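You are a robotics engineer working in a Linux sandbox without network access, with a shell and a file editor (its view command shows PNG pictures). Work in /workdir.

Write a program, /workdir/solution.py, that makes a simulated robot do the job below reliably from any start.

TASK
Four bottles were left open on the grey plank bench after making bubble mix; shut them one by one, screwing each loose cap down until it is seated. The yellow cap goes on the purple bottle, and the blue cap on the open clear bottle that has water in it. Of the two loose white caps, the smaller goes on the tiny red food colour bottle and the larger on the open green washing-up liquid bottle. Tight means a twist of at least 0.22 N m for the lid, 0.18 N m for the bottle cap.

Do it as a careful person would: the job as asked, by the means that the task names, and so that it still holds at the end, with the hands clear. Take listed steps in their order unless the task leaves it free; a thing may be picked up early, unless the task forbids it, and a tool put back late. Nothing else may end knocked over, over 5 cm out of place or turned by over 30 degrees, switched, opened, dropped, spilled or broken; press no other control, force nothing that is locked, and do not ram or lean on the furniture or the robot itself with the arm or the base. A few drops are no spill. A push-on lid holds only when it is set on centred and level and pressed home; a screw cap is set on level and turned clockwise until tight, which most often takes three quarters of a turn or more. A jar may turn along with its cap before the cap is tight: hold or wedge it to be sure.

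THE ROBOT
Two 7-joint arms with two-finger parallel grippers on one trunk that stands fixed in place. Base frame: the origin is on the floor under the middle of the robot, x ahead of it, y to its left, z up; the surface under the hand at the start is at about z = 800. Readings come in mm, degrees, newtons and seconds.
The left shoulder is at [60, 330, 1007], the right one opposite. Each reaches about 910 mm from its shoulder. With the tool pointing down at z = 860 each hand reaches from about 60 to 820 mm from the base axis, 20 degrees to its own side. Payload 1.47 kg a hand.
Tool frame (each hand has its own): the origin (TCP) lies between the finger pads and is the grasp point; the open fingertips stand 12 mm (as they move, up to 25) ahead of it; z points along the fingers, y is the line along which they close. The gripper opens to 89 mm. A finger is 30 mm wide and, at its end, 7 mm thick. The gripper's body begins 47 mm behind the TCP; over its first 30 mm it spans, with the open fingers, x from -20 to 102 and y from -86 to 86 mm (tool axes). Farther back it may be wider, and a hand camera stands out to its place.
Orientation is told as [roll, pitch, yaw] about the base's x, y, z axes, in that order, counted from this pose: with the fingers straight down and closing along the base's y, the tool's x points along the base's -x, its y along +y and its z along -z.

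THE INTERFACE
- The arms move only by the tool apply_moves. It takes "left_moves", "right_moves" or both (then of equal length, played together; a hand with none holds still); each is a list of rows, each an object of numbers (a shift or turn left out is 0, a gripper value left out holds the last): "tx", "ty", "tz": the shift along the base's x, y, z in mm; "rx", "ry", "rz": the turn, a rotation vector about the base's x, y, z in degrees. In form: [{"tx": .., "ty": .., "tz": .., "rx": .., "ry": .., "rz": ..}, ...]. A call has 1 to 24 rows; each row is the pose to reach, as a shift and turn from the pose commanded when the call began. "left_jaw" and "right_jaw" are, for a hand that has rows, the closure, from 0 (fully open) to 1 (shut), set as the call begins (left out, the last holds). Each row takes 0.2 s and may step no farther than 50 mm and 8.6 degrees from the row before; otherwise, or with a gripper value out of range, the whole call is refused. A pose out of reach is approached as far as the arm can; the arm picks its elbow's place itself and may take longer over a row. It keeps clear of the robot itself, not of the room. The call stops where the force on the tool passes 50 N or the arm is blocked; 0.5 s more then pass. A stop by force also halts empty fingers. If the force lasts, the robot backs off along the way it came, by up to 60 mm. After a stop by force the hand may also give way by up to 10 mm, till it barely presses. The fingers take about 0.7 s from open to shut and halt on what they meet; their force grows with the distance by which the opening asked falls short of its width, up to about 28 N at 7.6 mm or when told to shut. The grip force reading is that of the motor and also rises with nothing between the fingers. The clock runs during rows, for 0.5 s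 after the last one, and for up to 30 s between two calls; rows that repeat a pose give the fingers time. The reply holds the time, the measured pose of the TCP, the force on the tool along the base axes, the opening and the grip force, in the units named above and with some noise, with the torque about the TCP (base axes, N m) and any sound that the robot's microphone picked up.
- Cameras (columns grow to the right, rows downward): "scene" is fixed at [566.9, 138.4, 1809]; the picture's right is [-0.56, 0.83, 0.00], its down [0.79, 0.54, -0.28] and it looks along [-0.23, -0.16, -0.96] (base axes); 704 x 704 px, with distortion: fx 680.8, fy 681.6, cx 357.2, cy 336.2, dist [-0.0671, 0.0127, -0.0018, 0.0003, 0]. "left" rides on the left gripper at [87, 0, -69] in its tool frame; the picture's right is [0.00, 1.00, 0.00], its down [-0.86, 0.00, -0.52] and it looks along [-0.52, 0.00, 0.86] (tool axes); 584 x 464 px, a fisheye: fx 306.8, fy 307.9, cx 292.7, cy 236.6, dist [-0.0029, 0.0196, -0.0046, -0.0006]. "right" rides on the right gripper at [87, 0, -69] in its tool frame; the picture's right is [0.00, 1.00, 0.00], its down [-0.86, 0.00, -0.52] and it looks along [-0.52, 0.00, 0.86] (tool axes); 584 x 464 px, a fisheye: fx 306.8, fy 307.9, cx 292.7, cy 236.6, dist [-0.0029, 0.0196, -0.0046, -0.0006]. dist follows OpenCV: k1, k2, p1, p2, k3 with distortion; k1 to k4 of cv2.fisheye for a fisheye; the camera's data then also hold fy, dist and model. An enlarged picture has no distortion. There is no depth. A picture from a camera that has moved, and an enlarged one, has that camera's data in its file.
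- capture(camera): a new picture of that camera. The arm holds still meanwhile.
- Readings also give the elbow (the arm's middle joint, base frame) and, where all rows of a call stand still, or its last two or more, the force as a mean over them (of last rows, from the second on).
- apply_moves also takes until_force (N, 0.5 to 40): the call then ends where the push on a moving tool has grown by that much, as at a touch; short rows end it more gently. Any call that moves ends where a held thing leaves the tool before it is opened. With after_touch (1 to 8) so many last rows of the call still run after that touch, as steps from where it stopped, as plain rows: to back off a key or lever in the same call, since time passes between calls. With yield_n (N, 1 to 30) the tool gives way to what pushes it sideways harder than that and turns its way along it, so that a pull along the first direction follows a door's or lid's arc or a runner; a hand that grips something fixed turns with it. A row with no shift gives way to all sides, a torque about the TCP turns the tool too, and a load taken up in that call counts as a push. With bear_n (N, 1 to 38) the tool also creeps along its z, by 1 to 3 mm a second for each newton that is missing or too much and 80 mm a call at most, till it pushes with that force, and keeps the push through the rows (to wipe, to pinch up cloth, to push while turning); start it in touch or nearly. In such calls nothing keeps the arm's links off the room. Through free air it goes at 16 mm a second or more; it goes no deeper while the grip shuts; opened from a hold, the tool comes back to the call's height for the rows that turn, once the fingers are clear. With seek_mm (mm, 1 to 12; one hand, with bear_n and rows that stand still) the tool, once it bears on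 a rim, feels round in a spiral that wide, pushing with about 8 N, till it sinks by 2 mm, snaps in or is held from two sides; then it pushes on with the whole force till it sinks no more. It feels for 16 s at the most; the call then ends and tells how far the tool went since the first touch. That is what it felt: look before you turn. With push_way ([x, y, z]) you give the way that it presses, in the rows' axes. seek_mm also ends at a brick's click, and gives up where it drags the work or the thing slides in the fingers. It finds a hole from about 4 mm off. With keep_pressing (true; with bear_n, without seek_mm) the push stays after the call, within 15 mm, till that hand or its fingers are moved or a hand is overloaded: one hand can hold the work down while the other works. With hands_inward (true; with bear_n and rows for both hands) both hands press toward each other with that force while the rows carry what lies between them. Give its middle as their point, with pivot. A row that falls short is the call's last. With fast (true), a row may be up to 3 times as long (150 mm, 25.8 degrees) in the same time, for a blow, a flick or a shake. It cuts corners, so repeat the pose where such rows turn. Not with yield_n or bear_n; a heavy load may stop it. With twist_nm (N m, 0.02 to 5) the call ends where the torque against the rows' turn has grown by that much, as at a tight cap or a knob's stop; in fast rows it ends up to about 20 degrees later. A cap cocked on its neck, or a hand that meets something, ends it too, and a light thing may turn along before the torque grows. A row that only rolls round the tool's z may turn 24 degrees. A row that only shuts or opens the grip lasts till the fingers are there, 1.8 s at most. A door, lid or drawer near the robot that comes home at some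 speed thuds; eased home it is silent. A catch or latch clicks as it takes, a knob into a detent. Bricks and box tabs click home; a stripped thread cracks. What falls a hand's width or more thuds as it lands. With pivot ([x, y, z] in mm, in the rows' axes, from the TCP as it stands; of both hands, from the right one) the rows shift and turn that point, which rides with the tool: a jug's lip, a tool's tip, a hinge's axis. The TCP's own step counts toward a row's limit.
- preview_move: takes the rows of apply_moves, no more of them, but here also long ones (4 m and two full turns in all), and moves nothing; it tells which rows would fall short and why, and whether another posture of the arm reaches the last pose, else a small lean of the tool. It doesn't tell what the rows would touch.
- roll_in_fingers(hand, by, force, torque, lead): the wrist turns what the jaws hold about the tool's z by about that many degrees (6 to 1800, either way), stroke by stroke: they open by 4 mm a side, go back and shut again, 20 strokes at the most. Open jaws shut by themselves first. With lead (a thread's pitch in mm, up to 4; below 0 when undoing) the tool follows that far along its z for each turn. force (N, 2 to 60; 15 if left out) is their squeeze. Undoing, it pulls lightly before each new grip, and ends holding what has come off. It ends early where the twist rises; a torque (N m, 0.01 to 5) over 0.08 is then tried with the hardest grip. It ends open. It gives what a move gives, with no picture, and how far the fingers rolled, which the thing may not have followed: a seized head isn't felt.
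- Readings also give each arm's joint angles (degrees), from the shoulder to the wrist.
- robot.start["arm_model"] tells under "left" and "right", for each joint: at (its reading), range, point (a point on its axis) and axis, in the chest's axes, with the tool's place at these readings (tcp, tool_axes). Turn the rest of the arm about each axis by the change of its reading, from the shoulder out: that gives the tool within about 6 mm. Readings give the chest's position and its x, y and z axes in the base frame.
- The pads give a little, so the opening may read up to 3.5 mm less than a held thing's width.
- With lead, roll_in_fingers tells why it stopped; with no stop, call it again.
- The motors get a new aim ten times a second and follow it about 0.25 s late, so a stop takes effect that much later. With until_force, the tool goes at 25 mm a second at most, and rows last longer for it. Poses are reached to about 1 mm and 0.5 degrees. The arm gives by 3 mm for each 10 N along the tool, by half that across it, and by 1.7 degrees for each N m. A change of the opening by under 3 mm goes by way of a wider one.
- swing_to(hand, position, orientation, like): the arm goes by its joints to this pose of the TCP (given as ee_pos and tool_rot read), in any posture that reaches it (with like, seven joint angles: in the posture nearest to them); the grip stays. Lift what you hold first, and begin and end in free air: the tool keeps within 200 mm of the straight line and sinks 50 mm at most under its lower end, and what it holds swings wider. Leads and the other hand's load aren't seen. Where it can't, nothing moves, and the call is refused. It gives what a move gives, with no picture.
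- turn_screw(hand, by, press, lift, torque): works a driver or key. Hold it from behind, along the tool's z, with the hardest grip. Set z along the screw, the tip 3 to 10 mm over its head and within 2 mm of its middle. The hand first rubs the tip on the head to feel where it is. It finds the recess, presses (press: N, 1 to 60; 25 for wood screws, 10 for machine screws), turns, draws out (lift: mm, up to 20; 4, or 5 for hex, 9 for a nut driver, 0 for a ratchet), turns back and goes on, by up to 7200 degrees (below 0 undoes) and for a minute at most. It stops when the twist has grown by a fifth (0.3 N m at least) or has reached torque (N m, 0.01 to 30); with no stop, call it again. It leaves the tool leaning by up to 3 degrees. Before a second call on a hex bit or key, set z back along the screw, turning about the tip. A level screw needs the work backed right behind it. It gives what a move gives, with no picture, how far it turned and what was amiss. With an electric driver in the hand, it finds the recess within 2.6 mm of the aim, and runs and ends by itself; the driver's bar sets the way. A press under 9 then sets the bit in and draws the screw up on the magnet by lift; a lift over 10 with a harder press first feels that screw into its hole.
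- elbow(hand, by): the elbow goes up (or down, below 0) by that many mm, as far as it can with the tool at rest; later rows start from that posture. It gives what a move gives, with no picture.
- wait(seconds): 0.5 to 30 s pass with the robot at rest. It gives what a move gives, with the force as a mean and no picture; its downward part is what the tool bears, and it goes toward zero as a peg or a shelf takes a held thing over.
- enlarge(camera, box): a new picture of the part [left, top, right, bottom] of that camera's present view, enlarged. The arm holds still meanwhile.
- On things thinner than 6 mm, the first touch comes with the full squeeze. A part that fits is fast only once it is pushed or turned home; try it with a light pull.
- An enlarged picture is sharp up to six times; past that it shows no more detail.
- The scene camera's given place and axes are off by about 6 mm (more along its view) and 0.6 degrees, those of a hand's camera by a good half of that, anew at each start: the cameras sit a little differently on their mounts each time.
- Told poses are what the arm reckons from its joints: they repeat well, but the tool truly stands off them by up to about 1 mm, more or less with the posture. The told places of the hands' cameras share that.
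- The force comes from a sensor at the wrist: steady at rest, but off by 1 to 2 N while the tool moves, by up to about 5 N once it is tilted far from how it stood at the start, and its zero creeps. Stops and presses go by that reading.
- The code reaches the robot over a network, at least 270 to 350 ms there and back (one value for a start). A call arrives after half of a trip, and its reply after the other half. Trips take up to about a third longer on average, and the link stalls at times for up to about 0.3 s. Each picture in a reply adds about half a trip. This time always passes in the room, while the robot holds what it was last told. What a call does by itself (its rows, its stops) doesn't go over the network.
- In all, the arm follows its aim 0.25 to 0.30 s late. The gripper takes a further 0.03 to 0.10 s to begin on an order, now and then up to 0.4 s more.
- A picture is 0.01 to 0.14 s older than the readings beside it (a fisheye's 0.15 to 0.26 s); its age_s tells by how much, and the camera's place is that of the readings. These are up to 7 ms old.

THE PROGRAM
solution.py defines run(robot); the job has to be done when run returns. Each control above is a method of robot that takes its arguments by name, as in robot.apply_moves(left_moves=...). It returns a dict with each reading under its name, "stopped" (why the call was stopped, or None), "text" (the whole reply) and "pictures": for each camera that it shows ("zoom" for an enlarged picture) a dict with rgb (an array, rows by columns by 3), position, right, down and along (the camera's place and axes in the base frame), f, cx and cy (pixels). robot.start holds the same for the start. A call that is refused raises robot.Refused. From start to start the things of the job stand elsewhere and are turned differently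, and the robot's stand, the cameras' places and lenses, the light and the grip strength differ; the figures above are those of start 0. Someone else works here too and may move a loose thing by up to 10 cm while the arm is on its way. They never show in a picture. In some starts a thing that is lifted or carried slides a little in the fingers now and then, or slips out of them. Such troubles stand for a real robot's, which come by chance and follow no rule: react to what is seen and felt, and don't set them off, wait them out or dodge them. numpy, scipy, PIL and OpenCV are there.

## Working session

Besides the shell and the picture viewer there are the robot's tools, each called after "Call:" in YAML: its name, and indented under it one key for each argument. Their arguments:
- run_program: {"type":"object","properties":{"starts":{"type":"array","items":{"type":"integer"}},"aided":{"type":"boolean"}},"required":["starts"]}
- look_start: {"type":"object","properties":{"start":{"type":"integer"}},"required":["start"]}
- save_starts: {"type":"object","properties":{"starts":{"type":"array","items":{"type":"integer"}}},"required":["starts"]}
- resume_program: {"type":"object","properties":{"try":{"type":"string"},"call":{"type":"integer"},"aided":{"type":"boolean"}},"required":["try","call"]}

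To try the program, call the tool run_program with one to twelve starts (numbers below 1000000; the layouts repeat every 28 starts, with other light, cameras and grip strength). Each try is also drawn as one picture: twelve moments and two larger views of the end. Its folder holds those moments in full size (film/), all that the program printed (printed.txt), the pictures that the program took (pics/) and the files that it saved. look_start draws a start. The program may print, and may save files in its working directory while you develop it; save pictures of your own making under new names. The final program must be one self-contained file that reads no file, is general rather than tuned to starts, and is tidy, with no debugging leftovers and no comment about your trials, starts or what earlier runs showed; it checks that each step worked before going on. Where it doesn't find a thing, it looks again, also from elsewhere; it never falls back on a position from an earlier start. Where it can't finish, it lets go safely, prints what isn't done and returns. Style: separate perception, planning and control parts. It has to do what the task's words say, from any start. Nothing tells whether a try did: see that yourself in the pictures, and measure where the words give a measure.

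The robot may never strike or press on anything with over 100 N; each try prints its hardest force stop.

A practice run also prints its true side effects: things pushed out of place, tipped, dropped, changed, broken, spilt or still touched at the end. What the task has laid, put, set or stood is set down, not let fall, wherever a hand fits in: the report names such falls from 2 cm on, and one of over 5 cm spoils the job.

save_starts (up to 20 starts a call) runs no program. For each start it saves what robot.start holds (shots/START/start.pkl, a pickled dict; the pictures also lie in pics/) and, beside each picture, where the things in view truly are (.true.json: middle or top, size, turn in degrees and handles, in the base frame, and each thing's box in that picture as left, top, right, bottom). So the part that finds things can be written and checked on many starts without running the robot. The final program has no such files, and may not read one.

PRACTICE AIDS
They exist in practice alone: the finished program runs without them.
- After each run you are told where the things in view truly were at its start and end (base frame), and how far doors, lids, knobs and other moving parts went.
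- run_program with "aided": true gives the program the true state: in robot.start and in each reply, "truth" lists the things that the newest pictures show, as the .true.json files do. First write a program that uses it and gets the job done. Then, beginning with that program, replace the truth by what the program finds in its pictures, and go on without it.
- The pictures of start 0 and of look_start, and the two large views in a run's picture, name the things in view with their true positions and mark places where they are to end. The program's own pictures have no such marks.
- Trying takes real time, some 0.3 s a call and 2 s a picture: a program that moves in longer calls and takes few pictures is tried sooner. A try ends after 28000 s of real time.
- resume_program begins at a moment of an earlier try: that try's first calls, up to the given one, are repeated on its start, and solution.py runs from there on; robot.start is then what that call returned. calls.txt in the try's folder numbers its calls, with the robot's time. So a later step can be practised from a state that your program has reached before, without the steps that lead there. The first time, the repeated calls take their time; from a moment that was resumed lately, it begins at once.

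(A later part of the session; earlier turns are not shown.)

```bash
cd /workdir && ls -la . src dev runs && cat src/a_common.py src/d_motion.py
```

```text
.:
total 36
drwxr-xr-x  8 agent agent 4096 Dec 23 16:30 .
drwxr-xr-x 22 root  root  4096 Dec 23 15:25 ..
drwxr-xr-x  2 agent agent 4096 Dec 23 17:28 dev
drwxr-xr-x  2 agent agent 4096 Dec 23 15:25 pics
drwxr-xr-x 10 agent agent 4096 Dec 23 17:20 runs
drwxr-xr-x 62 agent agent 4096 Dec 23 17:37 shots
-rw-r--r--  1 agent agent  415 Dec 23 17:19 solution.py
drwxr-xr-x  2 agent agent 4096 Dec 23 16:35 src
drwxr-xr-x  3 agent agent 4096 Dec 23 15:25 start0

dev:
total 65592
drwxr-xr-x 2 agent agent    4096 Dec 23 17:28 .
drwxr-xr-x 8 agent agent    4096 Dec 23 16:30 ..
-rw-r--r-- 1 agent agent    3264 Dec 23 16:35 exp_hold.py
-rw-r--r-- 1 agent agent    2552 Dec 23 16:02 explib.py
-rw-r--r-- 1 agent agent    1313 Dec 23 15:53 geo.py
-rw-r--r-- 1 agent agent     925 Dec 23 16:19 kin.py
-rw-r--r-- 1 agent agent 3631495 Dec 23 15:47 m_left_0.png
-rw-r--r-- 1 agent agent 3627262 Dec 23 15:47 m_left_18.png
-rw-r--r-- 1 agent agent 3547084 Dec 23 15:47 m_left_27.png
-rw-r--r-- 1 agent agent 3755488 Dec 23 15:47 m_left_9.png
-rw-r--r-- 1 agent agent 3728393 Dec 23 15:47 m_right_0.png
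-rw-r--r-- 1 agent agent 3696610 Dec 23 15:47 m_right_18.png
-rw-r--r-- 1 agent agent 3759719 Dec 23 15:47 m_right_27.png
-rw-r--r-- 1 agent agent 3659513 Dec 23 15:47 m_right_9.png
-rw-r--r-- 1 agent agent 7921269 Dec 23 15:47 m_scene_0.png
-rw-r--r-- 1 agent agent 8010824 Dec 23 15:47 m_scene_18.png
-rw-r--r-- 1 agent agent 8472062 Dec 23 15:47 m_scene_27.png
-rw-r--r-- 1 agent agent 8071745 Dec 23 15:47 m_scene_9.png
-rw-r--r-- 1 agent agent     423 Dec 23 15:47 mont.py
-rw-r--r-- 1 agent agent     667 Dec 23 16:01 mp.py
-rw-r--r-- 1 agent agent 3007192 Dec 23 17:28 o.png
-rw-r--r-- 1 agent agent 2189181 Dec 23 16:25 o2.png
-rw-r--r-- 1 agent agent    1448 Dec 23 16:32 plan_test.py
-rw-r--r-- 1 agent agent     598 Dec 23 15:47 summ.py
-rw-r--r-- 1 agent agent     331 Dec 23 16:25 t1.py
-rw-r--r-- 1 agent agent     444 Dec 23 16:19 t2.py
-rw-r--r-- 1 agent agent     450 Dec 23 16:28 t3.py
-rw-r--r-- 1 agent agent     387 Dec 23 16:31 t4.py
-rw-r--r-- 1 agent agent     769 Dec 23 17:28 t5.py
-rw-r--r-- 1 agent agent     999 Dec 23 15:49 truth.py

runs:
total 40
drwxr-xr-x 10 agent agent 4096 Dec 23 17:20 .
drwxr-xr-x  8 agent agent 4096 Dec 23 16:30 ..
drwxr-xr-x  4 agent agent 4096 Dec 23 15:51 003_start0
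drwxr-xr-x  4 agent agent 4096 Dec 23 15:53 004_start2
drwxr-xr-x  4 agent agent 4096 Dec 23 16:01 005_start2
drwxr-xr-x  4 agent agent 4096 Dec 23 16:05 006_start2
drwxr-xr-x  4 agent agent 4096 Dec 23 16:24 007_start2
drwxr-xr-x  4 agent agent 4096 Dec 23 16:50 008_start2
drwxr-xr-x  4 agent agent 4096 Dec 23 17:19 009_start2
drwxr-xr-x  3 agent agent 4096 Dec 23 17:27 010_start2

src:
total 40
drwxr-xr-x 2 agent agent  4096 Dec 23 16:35 .
drwxr-xr-x 8 agent agent  4096 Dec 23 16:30 ..
-rw-r--r-- 1 agent agent  2947 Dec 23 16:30 a_common.py
-rw-r--r-- 1 agent agent 18339 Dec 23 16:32 c_planning.py
-rw-r--r-- 1 agent agent  5053 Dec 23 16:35 d_motion.py
"""Screw four loose caps onto their bottles with two arms.

One hand takes a bottle from the side and holds it (drawing it nearer if the other hand cannot
reach it); the other brings the cap from above and turns it, stroke by stroke, until the wrist
feels that it is tight.  Lengths are in mm, angles in degrees, all in the base frame.
"""
from dataclasses import dataclass

import cv2
import numpy as np
from scipy.optimize import least_squares
from scipy.spatial.transform import Rotation

# ======================================================================================
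# The things of the job
# ======================================================================================

BENCH = 800.0
SIDES = ("left", "right")
UP = np.array([0.0, 0.0, 1.0])


@dataclass(frozen=True)
class Cap:
    name: str
    colour: str
    radius: float
    height: float

    @property
    def top(self):
        return BENCH + self.height


@dataclass(frozen=True)
class Bottle:
    name: str
    colour: str
    radius: float
    height: float
    shoulder: float       # height up to which the body keeps its full width
    rim: tuple            # inner and outer radius of the mouth
    collar: tuple         # radius of the ring under the thread, and its depth below the mouth
    cap: Cap
    tight: float          # N m

    @property
    def top(self):
        return BENCH + self.height


BOTTLES = (
    Bottle("purple bottle", "purple", 27.0, 133.0, 100.0, (13.3, 14.5), (17.2, 16.0),
           Cap("yellow cap", "yellow", 18.0, 16.0), 0.22),
    Bottle("clear bottle", "clear", 31.5, 184.0, 135.0, (10.9, 12.3), (15.0, 17.0),
           Cap("blue cap", "blue", 15.0, 14.0), 0.18),
    Bottle("red bottle", "red", 15.0, 73.0, 46.0, (7.6, 8.8), (11.4, 16.0),
           Cap("small white cap", "white", 12.0, 16.0), 0.22),
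    Bottle("green bottle", "green", 28.0, 163.0, 125.0, (11.6, 12.8), (15.4, 16.0),
           Cap("large white cap", "white", 16.0, 16.0), 0.22),
)
CAPS = tuple(bottle.cap for bottle in BOTTLES)


class Setback(Exception):
    """A step did not work out; the bottle can be tried again from a fresh look."""


def at(xy, z):
    return np.array([xy[0], xy[1], z], float)


def direction(heading):
    return np.array([np.cos(np.radians(heading)), np.sin(np.radians(heading)), 0.0])


def heading_of(vector):
    return float(np.degrees(np.arctan2(vector[1], vector[0])))


def wrap(angle):
    return (angle + 180.0) % 360.0 - 180.0


def tool_axes(heading, dip=90.0):
    """Tool axes (columns) with level jaws and the fingers `dip` below the horizontal.

    The fingers point along `heading`; with the fingers straight down, the camera stands out that way.
    """
    ahead, c, s = direction(heading), np.cos(np.radians(dip)), np.sin(np.radians(dip))
    x, z = s * ahead + c * UP, c * ahead - s * UP
    return np.column_stack([x, np.cross(z, x), z])


def other(side):
    return SIDES[1 - SIDES.index(side)]


# ======================================================================================
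# Control: moving one hand
# ======================================================================================

LEVEL = np.diag([-1.0, 1.0, -1.0])      # the tool's axes at orientation [0, 0, 0]
ROW_KEYS = ("tx", "ty", "tz", "rx", "ry", "rz")
MAX_ROWS = 24


class Link:
    """The robot, with its newest readings."""

    def __init__(self, robot):
        self.robot = robot
        self.readings = robot.start

    def call(self, name, **arguments):
        try:
            reply = getattr(self.robot, name)(**arguments)
        except self.robot.Refused as refusal:
            raise Setback(f"{name} was refused: {refusal}") from None
        if "t" in reply:
            self.readings = reply
        return reply

    def picture(self, camera, box=None):
        if box is None:
            return self.call("capture", camera=camera)["pictures"][camera]
        return self.call("enlarge", camera=camera, box=[int(v) for v in box])["pictures"]["zoom"]


class Hand:
    def __init__(self, link, side, arm):
        self.link, self.side, self.arm = link, side, arm

    def reading(self, name):
        return np.array(self.link.readings[f"{self.side}_{name}"])

    @property
    def position(self):
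        return self.reading("ee_pos")

    @property
    def axes(self):
        return Rotation.from_euler("xyz", self.reading("tool_rot"), degrees=True).as_matrix() @ LEVEL

    @property
    def opening(self):
        return float(self.reading("width"))

    @property
    def heading(self):
        """The way the hand faces, counted so that no turn crosses the wrist's limit."""
        return self.unwound(heading_of(self.axes[:, 0] + self.axes[:, 2]), self.position)

    def unwound(self, heading, position):
        bearing = self.arm.bearing(position)
        return bearing + wrap(heading - bearing)

    def play(self, rows, opening=None, **options):
        """Run rows (shift and turn); returns why the robot stopped them, if it did."""
        options[f"{self.side}_moves"] = [dict(zip(ROW_KEYS, map(float, row))) for row in rows]
        if opening is not None:
            options[f"{self.side}_jaw"] = float(np.clip(1.0 - opening / FULL_OPENING, 0.0, 1.0))
        return self.link.call("apply_moves", **options)["stopped"]

    def shift(self, offset, turn=(0.0, 0.0, 0.0), step=40.0, settle=0, **options):
        """A straight move from the commanded pose, in as many calls as it needs."""
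        whole = np.concatenate([offset, turn])
        count = int(max(1, np.ceil(np.linalg.norm(offset) / step), np.ceil(np.linalg.norm(turn) / 8.0)))
        shares = np.minimum(np.arange(count + settle + 1) / count, 1.0)
        for first in range(0, len(shares) - 1, MAX_ROWS - 4):
            part = shares[first + 1:first + MAX_ROWS - 3] - shares[first]
            stopped = self.play(part[:, None] * whole, **options)
            if stopped:
                return stopped
        return None

    def toward(self, position, axes=None, **options):
        """Move straight toward a pose; returns why the robot stopped, if it did."""
        turn = np.zeros(3) if axes is None else Rotation.from_matrix(axes @ self.axes.T).as_rotvec(degrees=True)
        return self.shift(position - self.position, turn, **options)

    def go(self, position, axes=None, within=4.0, **options):
        """Move through free air and check the arrival."""
        for _ in range(3):
            stopped = self.toward(position, axes, settle=2 if within < 2.0 else 0, **options)
            if stopped:
                raise Setback(f"the {self.side} hand was stopped: {stopped}")
            if np.linalg.norm(position - self.position) < within:
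                return
        if np.linalg.norm(position - self.position) > within + 1.5:
            raise Setback(f"the {self.side} hand does not get to {np.round(position)}")

    def face(self, position, heading, dip=90.0, **options):
        """Go to a pose with the fingers pointing down, turning the way that the wrist allows."""
        turn = self.unwound(heading, position) - self.heading
        if abs(turn) > 120.0:
            share = 1.0 - 90.0 / abs(turn)
            self.shift(share * (position - self.position), share * turn * UP)
        self.go(position, tool_axes(heading, dip), **options)

    def swing(self, position, axes, posture):
        """Change the arm's posture, high above the bench."""
        orientation = Rotation.from_matrix(axes @ LEVEL.T).as_euler("xyz", degrees=True)
        reply = self.link.call("swing_to", hand=self.side, position=position.tolist(),
                               orientation=orientation.tolist(), like=posture.tolist())
        if reply["stopped"] or np.linalg.norm(position - self.position) > 15.0:
            raise Setback(f"the {self.side} arm did not swing to {np.round(position)}")

    def open_to(self, opening):
        self.play([np.zeros(6)], opening)

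    def shut(self):
        self.open_to(0.0)
        return self.opening
```

```bash
cd /workdir && cat src/c_planning.py
```

```text
# ======================================================================================
# Planning: arm model, clearances, and the choice of grips
# ======================================================================================

FULL_OPENING = 89.0
TRAVEL_Z = 1045.0         # a hand pointing down clears every bottle at this height
SWING_Z = 1110.0          # height at which an arm changes its posture
CAP_GRIP = 13.0           # the TCP stands this far above the top of a gripped cap
SEAT_RISE = 7.0           # a cap that is set on stands this far above the mouth
HOVER = 35.0              # rise of the cap above its seat for the last look
CARRY_LIFT = 6.0          # a bottle is carried this far above the bench
TWIST_LIMIT = 150.0       # a hand pointing down turns this far from facing away from its shoulder
MARGIN = 8.0              # least clearance that a plan keeps


def beads(start, end, radius):
    """Spheres (x, y, z, r) that fill a capsule."""
    start, end = np.asarray(start, float), np.asarray(end, float)
    count = int(np.ceil(np.linalg.norm(end - start) / radius)) + 1
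    return np.column_stack([np.linspace(start, end, count), np.full(count, radius)])


def fingertip(opening):
    """How far the fingertips stand ahead of the TCP."""
    return float(np.interp(opening, [30, 60, 89], [25, 21, 12]))


def hand_shape(opening):
    """The hand as spheres in the tool frame."""
    pad, tip = opening / 2, fingertip(opening)
    knuckle_y, knuckle_z = np.interp(opening, [30, 60, 89], [58, 69, 78]), tip - 75
    parts = [beads([0, -29, -70], [0, 29, -70], 23), beads([8, -29, -70], [8, 29, -70], 23),
             beads([2, -22, -105], [2, 22, -105], 31), beads([0, -9, -135], [0, 9, -135], 37),
             beads([0, 0, -150], [0, 0, -225], 39), beads([0, -44, -163], [0, 44, -163], 12),
             beads([91, -9, -83], [91, 9, -83], 17), beads([80, 0, -95], [38, 0, -119], 8)]
    for y in (-1, 1):
        parts += [beads([x, y * (pad + 4), tip - 4], [x, y * (pad + 4), tip - 38], 5) for x in (-10, 10)]
        parts += [beads([0, y * (pad + 7), tip - 14], [0, y * (pad + 10), tip - 46], 8),
                  beads([0, y * (pad + 10), tip - 46], [0, y * knuckle_y, knuckle_z], 9),
                  beads([0, y * knuckle_y, knuckle_z], [0, y * 45, -82], 9),
                  beads([-9, y * 40, -58], [17, y * 40, -58], 11),
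                  beads([-47, y * 9, -90], [-47, y * 9, -109], 11)]
    return np.vstack(parts)


def placed(shape, position, axes):
    """Spheres of the tool frame, moved to one or many tool positions."""
    centres = shape[:, :3] @ axes.T + np.asarray(position, float)[..., None, :]
    radii = np.broadcast_to(shape[:, 3:], centres.shape[:-1] + (1,))
    return np.concatenate([centres, radii], -1)


def gap_between(a, b):
    """Least gap between two sets of spheres."""
    a, b = a.reshape(-1, 4), b.reshape(-1, 4)
    distance = np.linalg.norm(a[:, None, :3] - b[None, :, :3], axis=2)
    return float((distance - a[:, None, 3] - b[None, :, 3]).min())


def columns_of(thing, xy):
    """A thing as upright cylinders (x, y, radius, top)."""
    if isinstance(thing, Cap):
        return [(*xy, thing.radius, thing.top)]
    neck = thing.cap.radius
    return [(*xy, thing.radius, BENCH + thing.shoulder),
            (*xy, (thing.radius + neck) / 2 + 2, thing.top - thing.collar[1] - 5),
            (*xy, neck, thing.top + SEAT_RISE)]


def gap_to_columns(spheres, columns):
    """Least gap from each set of spheres (last two axes) to the cylinders."""
    if not len(columns):
        return np.full(spheres.shape[:-2], np.inf)
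    s = spheres[..., None, :]
    out = np.hypot(s[..., 0] - columns[:, 0], s[..., 1] - columns[:, 1]) - columns[:, 2]
    over = s[..., 2] - columns[:, 3]
    distance = np.hypot(np.maximum(out, 0), np.maximum(over, 0)) + np.minimum(np.maximum(out, over), 0)
    return (distance - s[..., 3]).min((-1, -2))


def line(start, end, step=15.0):
    start, end = np.asarray(start, float), np.asarray(end, float)
    return np.linspace(start, end, int(np.ceil(np.linalg.norm(end - start) / step)) + 1)


def waypoints(stops, step):
    return np.vstack([stops[:1]] + [line(a, b, step)[1:] for a, b in zip(stops, stops[1:])])


class Arm:
    """Kinematics of one arm, from the robot's own model."""

    def __init__(self, start, side):
        model, chest = start["arm_model"][side], np.array(start["chest axes"]).T
        origin = np.array(start["chest position"])
        self.home = np.array(model["at"])
        self.limits = np.array(model["range"]) + [8.0, -8.0]
        self.points = np.array(model["point"]) @ chest.T + origin
        self.axes = np.array(model["axis"]) @ chest.T
        self.axes /= np.linalg.norm(self.axes, axis=1, keepdims=True)
        self.tcp = chest @ np.array(model["tcp"]) + origin
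        self.tool = chest @ np.array(model["tool_axes"]).T
        self.shoulder = self.points[0]
        self.sense = np.sign(self.axes[0, 2])

    def forward(self, joints):
        """Tool positions and axes, joint points and joint axes for rows of joint angles."""
        turn, shift = np.tile(np.eye(3), (len(joints), 1, 1)), np.zeros((len(joints), 3))
        points, axes = [], []
        for point, axis, angle in zip(self.points, self.axes, (joints - self.home).T):
            points.append(turn @ point + shift)
            axes.append(turn @ axis)
            turn = turn @ Rotation.from_rotvec(np.radians(angle)[:, None] * axis).as_matrix()
            shift = points[-1] - turn @ point
        return turn @ self.tcp + shift, turn @ self.tool, np.stack(points, 1), np.stack(axes, 1)

    def inverse(self, positions, axes, seeds):
        """Elbow-up joint angles for rows of tool poses, and which of them were reached."""
        count = max(len(np.atleast_2d(positions)), len(np.atleast_2d(seeds)))
        joints = np.array(np.broadcast_to(seeds, (count, 7)), float)
        joints[:, 2] = 0.0
        free, lever = [0, 1, 3, 4, 5, 6], 200.0
        for _ in range(30):
            tcp, tool, points, spins = self.forward(joints)
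            turn = Rotation.from_matrix(axes @ tool.transpose(0, 2, 1)).as_rotvec()
            error = np.hstack([positions - tcp, lever * turn])
            reached = np.linalg.norm(error, axis=1) < 0.5
            if reached.all():
                break
            jacobian = np.concatenate([np.cross(spins, tcp[:, None] - points), lever * spins], 2)[:, free]
            normal = jacobian @ jacobian.transpose(0, 2, 1) + 100.0 * np.eye(6)
            step = np.degrees(np.linalg.solve(normal, jacobian @ error[..., None])[..., 0])
            joints[:, free] += step / np.maximum(1.0, np.abs(step).max(1, keepdims=True) / 25.0)
            joints = np.clip(joints, *self.limits.T)
        return joints, reached & (joints[:, 3] > 42.0)

    def bearing(self, xy):
        return heading_of(np.asarray(xy)[:2] - self.shoulder[:2])

    def pointing_down(self, position, heading, dip=90.0):
        """Joint angles with the wrist in its plain posture, or None out of reach."""
        bearing = self.bearing(position)
        twist = wrap(heading - bearing)
        seed = [self.sense * bearing, 15, 0, 95, 0, 70, -self.sense * twist]
        joints, reached = self.inverse(position, tool_axes(heading, dip), seed)
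        return joints[0] if reached[0] and abs(twist) <= TWIST_LIMIT else None

    def from_the_side(self, position, axes):
        """The postures that reach a pose with the tool nearly level."""
        swivel = self.sense * self.bearing(position - 250.0 * axes[:, 2])
        seeds = [[swivel, 30, 0, 95, roll, 60, spin] for roll in (-120, 120) for spin in (-100, 0, 100)]
        joints, reached = self.inverse(position, axes, seeds)
        found = joints[reached & (joints[:, 5] > 20.0)]
        return found[np.unique(np.sign(found[:, 4]), return_index=True)[1]]

    def links(self, joints):
        """The arm from its shoulder to its wrist as spheres, for rows of joint angles."""
        tcp, tool, points, _ = self.forward(np.atleast_2d(joints))
        stops = [points[:, 1], points[:, 3], points[:, 5], tcp - 255.0 * tool[:, :, 2]]
        parts = []
        for start, end, radii in zip(stops, stops[1:], ([65] * 6, [65] * 3 + [58] * 5, [58, 52, 46])):
            share = np.linspace(0, 1, len(radii))[:, None]
            centres = start[:, None] * (1 - share) + end[:, None] * share
            parts.append(np.dstack([centres, np.broadcast_to(radii, centres.shape[:2])]))
        return np.concatenate(parts, 1)


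@dataclass
class SideGrip:
    """How a hand takes a bottle from the side."""
    bottle: Bottle
    heading: float

    def __post_init__(self):
        small = self.bottle.shoulder < 60.0
        self.axes = tool_axes(self.heading, 16.5 if small else 15.0)
        self.depth = 14.0 if small else 8.0
        self.height = BENCH + (36.0 if small else 46.0)
        self.opening = min(FULL_OPENING, 2 * self.bottle.radius + 26.0)

    def position(self, xy):
        return at(xy, self.height) - self.depth * self.axes[:, 2]

    def stand_off(self, xy):
        """Where the open hand waits, with its fingertips short of the bottle."""
        back = self.bottle.radius + fingertip(self.opening) - self.depth + 8.0
        return self.position(xy) - back * self.axes[:, 2]

    def overhead(self, xy):
        return at(self.stand_off(xy), SWING_Z)


@dataclass
class HoldPlan:
    holder: str
    grip: SideGrip
    posture: np.ndarray       # joint angles above the stand-off place
    route: list               # places of the bottle, from where it stands to where it is capped
    stroke: tuple             # headings of the capping hand at the begin and the end of a stroke


@dataclass
class PickPlan:
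    side: str
    heading: float
    dip: float
    opening: float

    def position(self, cap, xy):
        if self.dip == 90.0:
            return at(xy, cap.top + CAP_GRIP)
        axes = tool_axes(self.heading, self.dip)
        lowest_corner = 15.0 * abs(axes[2, 0])
        return at(xy, BENCH + 5.0 + lowest_corner) - 25.0 * axes[:, 2] + 12.0 * axes[:, 2] * [1, 1, 0]


class Planner:
    """Chooses grips and places that keep both arms clear of everything on the bench."""

    def __init__(self, start):
        self.arms = {side: Arm(start, side) for side in SIDES}

    def rest(self, side):
        """A place beside the work where a hand hides nothing from the scene camera."""
        shoulder = self.arms[side].shoulder
        return np.array([shoulder[0] + 290.0, shoulder[1] * 1.25, SWING_Z])

    @staticmethod
    def obstacles(places, clutter, without=()):
        columns = [c for thing, xy in places.items() if thing not in without for c in columns_of(thing, xy)]
        return np.array(columns + list(clutter)).reshape(-1, 4)

    # ---- picking a cap -----------------------------------------------------------------

    def pick(self, side, cap, xy, columns, dips=(90.0,)):
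        """The roomiest way for this hand to take a cap from the bench, or None."""
        arm, opening = self.arms[side], 2 * cap.radius + 20.0
        shape, options = hand_shape(opening), []
        for dip in dips:
            for twist in np.arange(-TWIST_LIMIT, TWIST_LIMIT + 1, 10.0):
                plan = PickPlan(side, arm.bearing(xy) + twist, dip, opening)
                low = plan.position(cap, xy)
                path = placed(shape, line(low, at(low, TRAVEL_Z)), tool_axes(plan.heading, dip))
                gap = gap_to_columns(path, columns).min()
                if gap > MARGIN:
                    options.append((min(gap, 30.0) - 0.02 * abs(twist) + 0.1 * dip, plan, low))
        for _, plan, low in sorted(options, key=lambda option: -option[0]):
            postures = [arm.pointing_down(p, plan.heading, plan.dip) for p in (low, at(low, TRAVEL_Z))]
            if all(q is not None for q in postures) and gap_to_columns(arm.links(postures[0]), columns) > MARGIN:
                return plan
        return None

    # ---- holding a bottle --------------------------------------------------------------

    def hold(self, bottle, places, clutter):
        """Plans for holding a bottle while it is capped, the most promising first."""
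        xy, cap = places[bottle], bottle.cap
        columns = self.obstacles(places, clutter, without=(bottle, cap))
        near_edge = min(place[0] for place in places.values())
        around_cap = self.obstacles(places, clutter, without=(cap,))
        relay = {side: self.pick(other(side), cap, places[cap], around_cap) is None for side in SIDES}
        options = []
        for heading in np.arange(-96.0, 97.0, 6.0):
            grip = SideGrip(bottle, heading)
            way_in = np.vstack([line(grip.overhead(xy), grip.stand_off(xy)),
                                line(grip.stand_off(xy), grip.position(xy))])
            gap = gap_to_columns(placed(hand_shape(grip.opening), way_in, grip.axes), columns).min()
            if gap < MARGIN:
                continue
            for route, length, room in self.routes(grip, xy, columns):
                for holder in SIDES:
                    reach = np.linalg.norm(route[-1] - self.arms[other(holder)].shoulder[:2])
                    if reach < 705.0 and min(stop[0] for stop in route) >= near_edge:
                        slant = abs(heading - self.arms[holder].bearing(xy))
                        cost = (length + 40.0 * (length > 0) + 120.0 * relay[holder] + 0.5 * slant
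                                + 8.0 * max(0.0, 28.0 - min(gap, room)) + 0.7 * max(0.0, reach - 630.0))
                        options.append((cost, holder, grip, route))
        postures = {}
        for _, holder, grip, route in sorted(options, key=lambda option: option[0]):
            key = holder, grip.heading
            if key not in postures:
                postures[key] = self.way_in(holder, grip, xy, columns)
            if postures[key] is None:
                continue
            above, gripping = postures[key]
            path = np.array([grip.position(place) for place in waypoints(route, 40.0)])
            joints = self.follow(holder, path, grip.axes, gripping, columns)
            stroke = None if joints is None else self.stroke(holder, grip, joints[-1], route[-1], columns)
            if stroke is not None:
                yield HoldPlan(holder, grip, above, route, stroke)

    @staticmethod
    def routes(grip, xy, columns):
        """Free ways (stops, length, least gap) to carry a bottle without turning the hand."""
        pitch, cells = 25.0, 12
        ahead, aside = direction(grip.heading)[:2], direction(grip.heading + 90.0)[:2]
        steps = pitch * np.arange(-cells, cells + 1)
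        grid = xy + steps[:, None, None] * ahead + steps[None, :, None] * aside
        hand = placed(hand_shape(2 * grip.bottle.radius), grip.position([0, 0]), grip.axes)
        load = np.vstack([hand, [0, 0, BENCH, grip.bottle.radius + 3.0]])
        room = np.array([gap_to_columns(load + np.pad(row, ((0, 0), (0, 2)))[:, None], columns) for row in grid])
        middle = np.array([cells, cells])
        yield [xy], 0.0, np.inf
        least = min(MARGIN + 4.0, room[cells, cells])
        for goal in np.argwhere(room > 2 * MARGIN):
            for corners in ([], [[goal[0], cells]], [[cells, goal[1]]]):
                stops = np.array([middle, *corners, goal])
                lengths = np.linalg.norm(np.diff(stops, axis=0), axis=1)
                gap = room[tuple(np.rint(waypoints(stops, 0.5)).astype(int).T)].min()
                if lengths.all() and gap >= least:
                    yield list(grid[tuple(stops.T)]), pitch * lengths.sum(), gap
                    break

    def follow(self, side, positions, axes, seed, columns):
        """Joint angles along a path if the arm's links stay clear all the way, else None."""
        arm = self.arms[side]
        joints, reached = arm.inverse(positions, axes, seed)
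        if not reached.all() or (joints[:, 5] < 15.0).any() or np.abs(np.diff(joints, axis=0)).max(initial=0) > 30:
            return None
        links = arm.links(joints)
        above_bench = (links[..., 2] - links[..., 3]).min() - BENCH
        idle = self.arms[other(side)].shoulder
        trunk = np.array([[idle[0], idle[1], 80.0, idle[2] + 300.0], [-100.0, 0.0, 60.0, 2500.0]])
        gap = min(above_bench, gap_to_columns(links, np.vstack([columns, trunk])).min())
        return joints if gap > 2 * MARGIN else None

    def way_in(self, side, grip, xy, columns):
        """Joint angles above the bottle and at the grip, or None."""
        path = np.vstack([line(grip.overhead(xy), grip.stand_off(xy), 40.0), grip.position(xy)])
        for seed in self.arms[side].from_the_side(grip.position(xy), grip.axes):
            joints = self.follow(side, path, grip.axes, seed, columns)
            if joints is not None:
                return joints[0], joints[-1]
        return None

    def stroke(self, holder, grip, holding, xy, columns):
        """The widest clockwise stroke that the capping hand has room for, or None."""
        bottle, arm = grip.bottle, self.arms[other(holder)]
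        seat = at(xy, bottle.top + SEAT_RISE + CAP_GRIP)
        bearing = arm.bearing(xy)
        postures = [arm.pointing_down(p, bearing) for p in (seat, at(xy, max(seat[2] + HOVER, TRAVEL_Z)))]
        if any(q is None for q in postures):
            return None
        holder_links = self.arms[holder].links(holding)
        holder_hand = placed(hand_shape(2 * bottle.radius), grip.position(xy), grip.axes)
        if gap_between(arm.links(np.array(postures)), np.vstack([holder_links[0], holder_hand])) < 3 * MARGIN:
            return None
        shape, best, run = hand_shape(2 * bottle.cap.radius + 10.0), [], []
        for heading in bearing + np.arange(TWIST_LIMIT, -TWIST_LIMIT - 1, -10.0):
            hand = placed(shape, line(seat - 4.0 * UP, at(xy, TRAVEL_Z), 25.0), tool_axes(heading))
            free = (gap_to_columns(hand, columns).min() > MARGIN and gap_between(hand[0], holder_hand) > 4.0
                    and gap_between(hand[0], holder_links) > 2 * MARGIN)
            run = run + [heading] if free else []
            best = max(best, run, key=len)
        if len(best) < 6:
            return None
        spare = max(0, len(best) - 19) // 2
        return best[spare], best[-1 - spare]
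```

```bash
cd /workdir && cat dev/truth.py dev/geo.py dev/mp.py dev/exp_hold.py dev/plan_test.py
```

```text
import json,pickle
NAMES={'food colour bottle':'red','washing-up liquid bottle':'green','empty plastic bottle':'clear','bubble mix bottle':'purple'}
def parse(things):
    out={}
    for t in things:
        if t['name'] in NAMES: out[NAMES[t['name']]]=t
        elif t['name']=='bottle cap': out['blue']=t
        elif t['name']=='lid': out[{36:'yellow',24:'small',32:'large'}[round(min(t['size'][:2]))]]=t
    return out
def truth(s):
    o={}
    for c in ['scene','left','right']:
        o.update(parse(json.load(open(f'/workdir/shots/{s}/pics/000_{c}.true.json'))['things']))
    return o
def start(s): return pickle.load(open(f'/workdir/shots/{s}/start.pkl','rb'))
if __name__=='__main__':
    import numpy as np
    for s in range(28):
        t=truth(s)
        print(s,'caps',t['blue']['centre'][:2],*[f"{k} {int(t[k]['centre'][0])},{int(t[k]['centre'][1])} r={min(np.hypot(t[k]['centre'][0]-60,t[k]['centre'][1]-y) for y in (330,-330)):.0f} |" for k in ['purple','clear','green','red']])
import numpy as np, cv2
def project(cam,P):
    P=np.asarray(P,float); d=P-cam['position']
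    x=d@cam['right']; y=d@cam['down']; z=d@cam['along']
    m=cam.get('model'); k=cam.get('dist')
    if m=='fisheye':
        r=np.hypot(x,y)+1e-12; th=np.arctan2(r,z); t2=th*th
        td=th*(1+t2*(k[0]+t2*(k[1]+t2*(k[2]+t2*k[3])))); u=x/r*td; v=y/r*td
    else:
        u=x/z; v=y/z
        if m=='radial':
            r2=u*u+v*v; g=1+r2*(k[0]+r2*(k[1]+r2*k[4]))
            u,v=u*g+2*k[2]*u*v+k[3]*(r2+2*u*u), v*g+k[2]*(r2+2*v*v)+2*k[3]*u*v
    return np.stack([cam['f']*u+cam['cx'],cam.get('fy',cam['f'])*v+cam['cy']],-1)
def rect(cam,o,a,b,ar,br,s=2,grid=20):
    A,B=np.meshgrid(np.arange(*ar,1/s),np.arange(*br,1/s))
    uv=project(cam,np.array(o)+A[...,None]*np.array(a)+B[...,None]*np.array(b)).astype(np.float32)
    im=cv2.remap(cam['rgb'],uv[...,0],uv[...,1],cv2.INTER_CUBIC)
    im=(255*(im/255.)**0.6).astype(np.uint8)
    if grid:
      for x in range(-1000,1000,grid):
        if ar[0]<=x<ar[1]:
            im[::3,int((x-ar[0])*s)]=(0,255,0) if x else (255,0,0); cv2.putText(im,str(x),(int((x-ar[0])*s)-10,10),0,0.35,(255,255,0))
        if br[0]<=x<br[1]:
            im[int((x-br[0])*s),::3]=(0,255,0) if x else (255,0,0); cv2.putText(im,str(x),(0,int((x-br[0])*s)+4),0,0.35,(255,255,0))
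    return im
import pickle,sys,cv2,numpy as np
# usage: mp.py dir ncols size names...
d,nc,sz=sys.argv[1],int(sys.argv[2]),int(sys.argv[3])
ims=[]
for n in sys.argv[4:]:
    im=cv2.imread(f'{d}/{n}')[...,::-1] if n.endswith('.png') else pickle.load(open(f'{d}/{n}.pkl','rb'))['rgb']
    k=sz/max(im.shape[:2]); im=cv2.resize(np.ascontiguousarray(im),None,fx=k,fy=k,interpolation=cv2.INTER_AREA)
    o=np.zeros((sz,sz,3),np.uint8); o[:im.shape[0],:im.shape[1]]=im[:sz,:sz]; cv2.putText(o,n,(5,15),0,0.5,(255,255,0)); ims.append(o)
while len(ims)%nc: ims.append(ims[0]*0)
cv2.imwrite('/workdir/dev/o.png',np.vstack([np.hstack(ims[i:i+nc]) for i in range(0,len(ims),nc)])[...,::-1])
import pickle,time
NAMES={'food colour bottle':2,'washing-up liquid bottle':3,'empty plastic bottle':1,'bubble mix bottle':0}
def parse(things):
    out={}
    for t in things:
        if t['name'] in NAMES: out[BOTTLES[NAMES[t['name']]]]=t
        elif t['name']=='bottle cap': out[CAPS[1]]=t
        elif t['name']=='lid': out[{36:CAPS[0],24:CAPS[2],32:CAPS[3]}.get(round(sorted(t['size'])[1]))]=t
    return out
def run(robot):
    np.set_printoptions(precision=1,suppress=True,linewidth=200)
    link=Link(robot); pl=Planner(robot.start); H={s:Hand(link,s,pl.arms[s]) for s in SIDES}
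    T=parse(robot.start['truth']); P={k:np.array(v['centre'][:2]) for k,v in T.items()}
    def shot(name,cam):
        r=link.call('capture',camera=cam); T.update(parse(r['truth'])); pickle.dump(dict(r['pictures'][cam]),open(name+'.pkl','wb'))
    def rest(s):
        p=pl.rest(s); H[s].swing(p,tool_axes(0),pl.arms[s].pointing_down(p,0))
    def info(b): return [(T[k]['centre'],T[k]['yaw'],T[k]['tilt']) for k in (b,b.cap)]
    for s in SIDES: rest(s)
    for b in [BOTTLES[2],BOTTLES[1]]:
        plan=next(pl.hold(b,P,[])); h=H[plan.holder]; c=H[other(plan.holder)]; g=plan.grip; cap=b.cap
        pk=pl.pick(c.side,cap,P[cap],pl.obstacles(P,[],(cap,)))
        print(b.name,plan.holder,g.heading,plan.stroke,plan.route,pk)
        c.face(at(P[cap],TRAVEL_Z),pk.heading,opening=pk.opening); c.go(pk.position(cap,P[cap]),within=0.5); print('cap',c.shut())
        c.go(at(P[cap],TRAVEL_Z)); c.face(at(pl.rest(c.side),TRAVEL_Z),np.mean(plan.stroke))
        h.swing(g.overhead(P[b]),g.axes,plan.posture); print('planned',plan.posture,'got',h.reading('joint angles'))
        h.go(g.stand_off(P[b]),g.axes,opening=g.opening); shot(b.colour+'_off',h.side)
        h.go(g.position(P[b]),g.axes,within=1,step=10); print('planned',pl.way_in(h.side,g,P[b],np.empty((0,4)))[1],'got',h.reading('joint angles'))
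        print('bottle',h.shut(),h.reading('wrist_force'),h.reading('finger_force')); shot(b.colour+'_held',h.side); print(info(b))
        xy=np.array(T[b]['centre'][:2]); seat=at(xy,b.top+SEAT_RISE+CAP_GRIP)
        c.face(at(xy,TRAVEL_Z),plan.stroke[0]); c.go(seat+HOVER*UP,within=0.4); shot(b.colour+'_hover',c.side)
        print(c.toward(seat-8*UP,step=5,until_force=4),c.position,seat); shot(b.colour+'_on',h.side); shot(b.colour+'_sc','scene'); print(info(b))
        span=plan.stroke[0]-plan.stroke[1]; total=0; z=c.position[2]; done=False
        for k in range(12):
            tq=[]
            for i in range(int(span//15)):
                st=c.play([[0,0,0,0,0,-15]]*3,**({'bear_n':4} if k==0 else {})); total+=15
                tq.append(float(c.reading('ft_torque')[2]))
                if st: print(st)
                if len(tq)>2 and min(tq[-3:])>0.25: done=True; break
            shot(b.colour+'_k%d'%k,c.side); print(total,tq,c.position,c.reading('wrist_force'),info(b), link.readings.get('sound',''))
            z=c.position[2]
            c.open_to(2*cap.radius+10)
            if done or total>800: break
            c.face(at(xy,z),plan.stroke[0],within=0.6); c.shut()
        c.go(at(xy,TRAVEL_Z)); c.face(pl.rest(c.side),0)
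        h.open_to(g.opening); h.go(g.stand_off(xy),step=15); h.go(g.overhead(xy)); rest(h.side)
        del P[cap]
import sys,time; sys.path.insert(0,'dev')
from truth import *
exec(open('src/a_common.py').read()+open('src/c_planning.py').read())
KEY={'purple':BOTTLES[0],'clear':BOTTLES[1],'red':BOTTLES[2],'green':BOTTLES[3],'yellow':CAPS[0],'blue':CAPS[1],'small':CAPS[2],'large':CAPS[3]}
def places_of(s):
    t=truth(s); P={KEY[k]:np.array(v['centre'][:2]) for k,v in t.items()}
    P.setdefault(CAPS[2],P[CAPS[1]]+[0,290]); P.setdefault(CAPS[3],P[CAPS[1]]+[0,430]); return P
def clutter_of(P):
    b=P[CAPS[1]]
    return [(b[0]+x,b[1]+y,r,800+h) for x,y,r,h in [(370,10,72,46),(330,-130,50,14),(220,-320,60,32),(340,630,33,170),(215,730,32,24),(510,480,35,200)]]
if __name__=='__main__':
  np.set_printoptions(precision=0,suppress=True,linewidth=200)
  pl=Planner(start(0))
  for h in SIDES: print(pl.arms[h].pointing_down(np.array([500.,0,950]),60),pl.arms[h].pointing_down(np.array([500.,0,950]),-60))
  for s in range(28):
    P=places_of(s); out=[]; C=clutter_of(P)
    for b in BOTTLES:
        t=time.time(); p=next(pl.hold(b,P,C),None)
        if p is None: out.append(f'{b.colour} NONE'); continue
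        pk=pl.pick(other(p.holder),b.cap,P[b.cap],pl.obstacles(P,[],(b.cap,)))
        out.append(f"{b.colour[0]} {p.holder[0].upper()}{p.grip.heading:4.0f} mv{np.linalg.norm(np.diff(p.route,axis=0),axis=1).sum():4.0f} st{p.stroke[0]-p.stroke[1]:4.0f} {'ok ' if pk else 'REL'} {time.time()-t:.1f}s")
        del P[b.cap]
    print(s,' | '.join(out))
```

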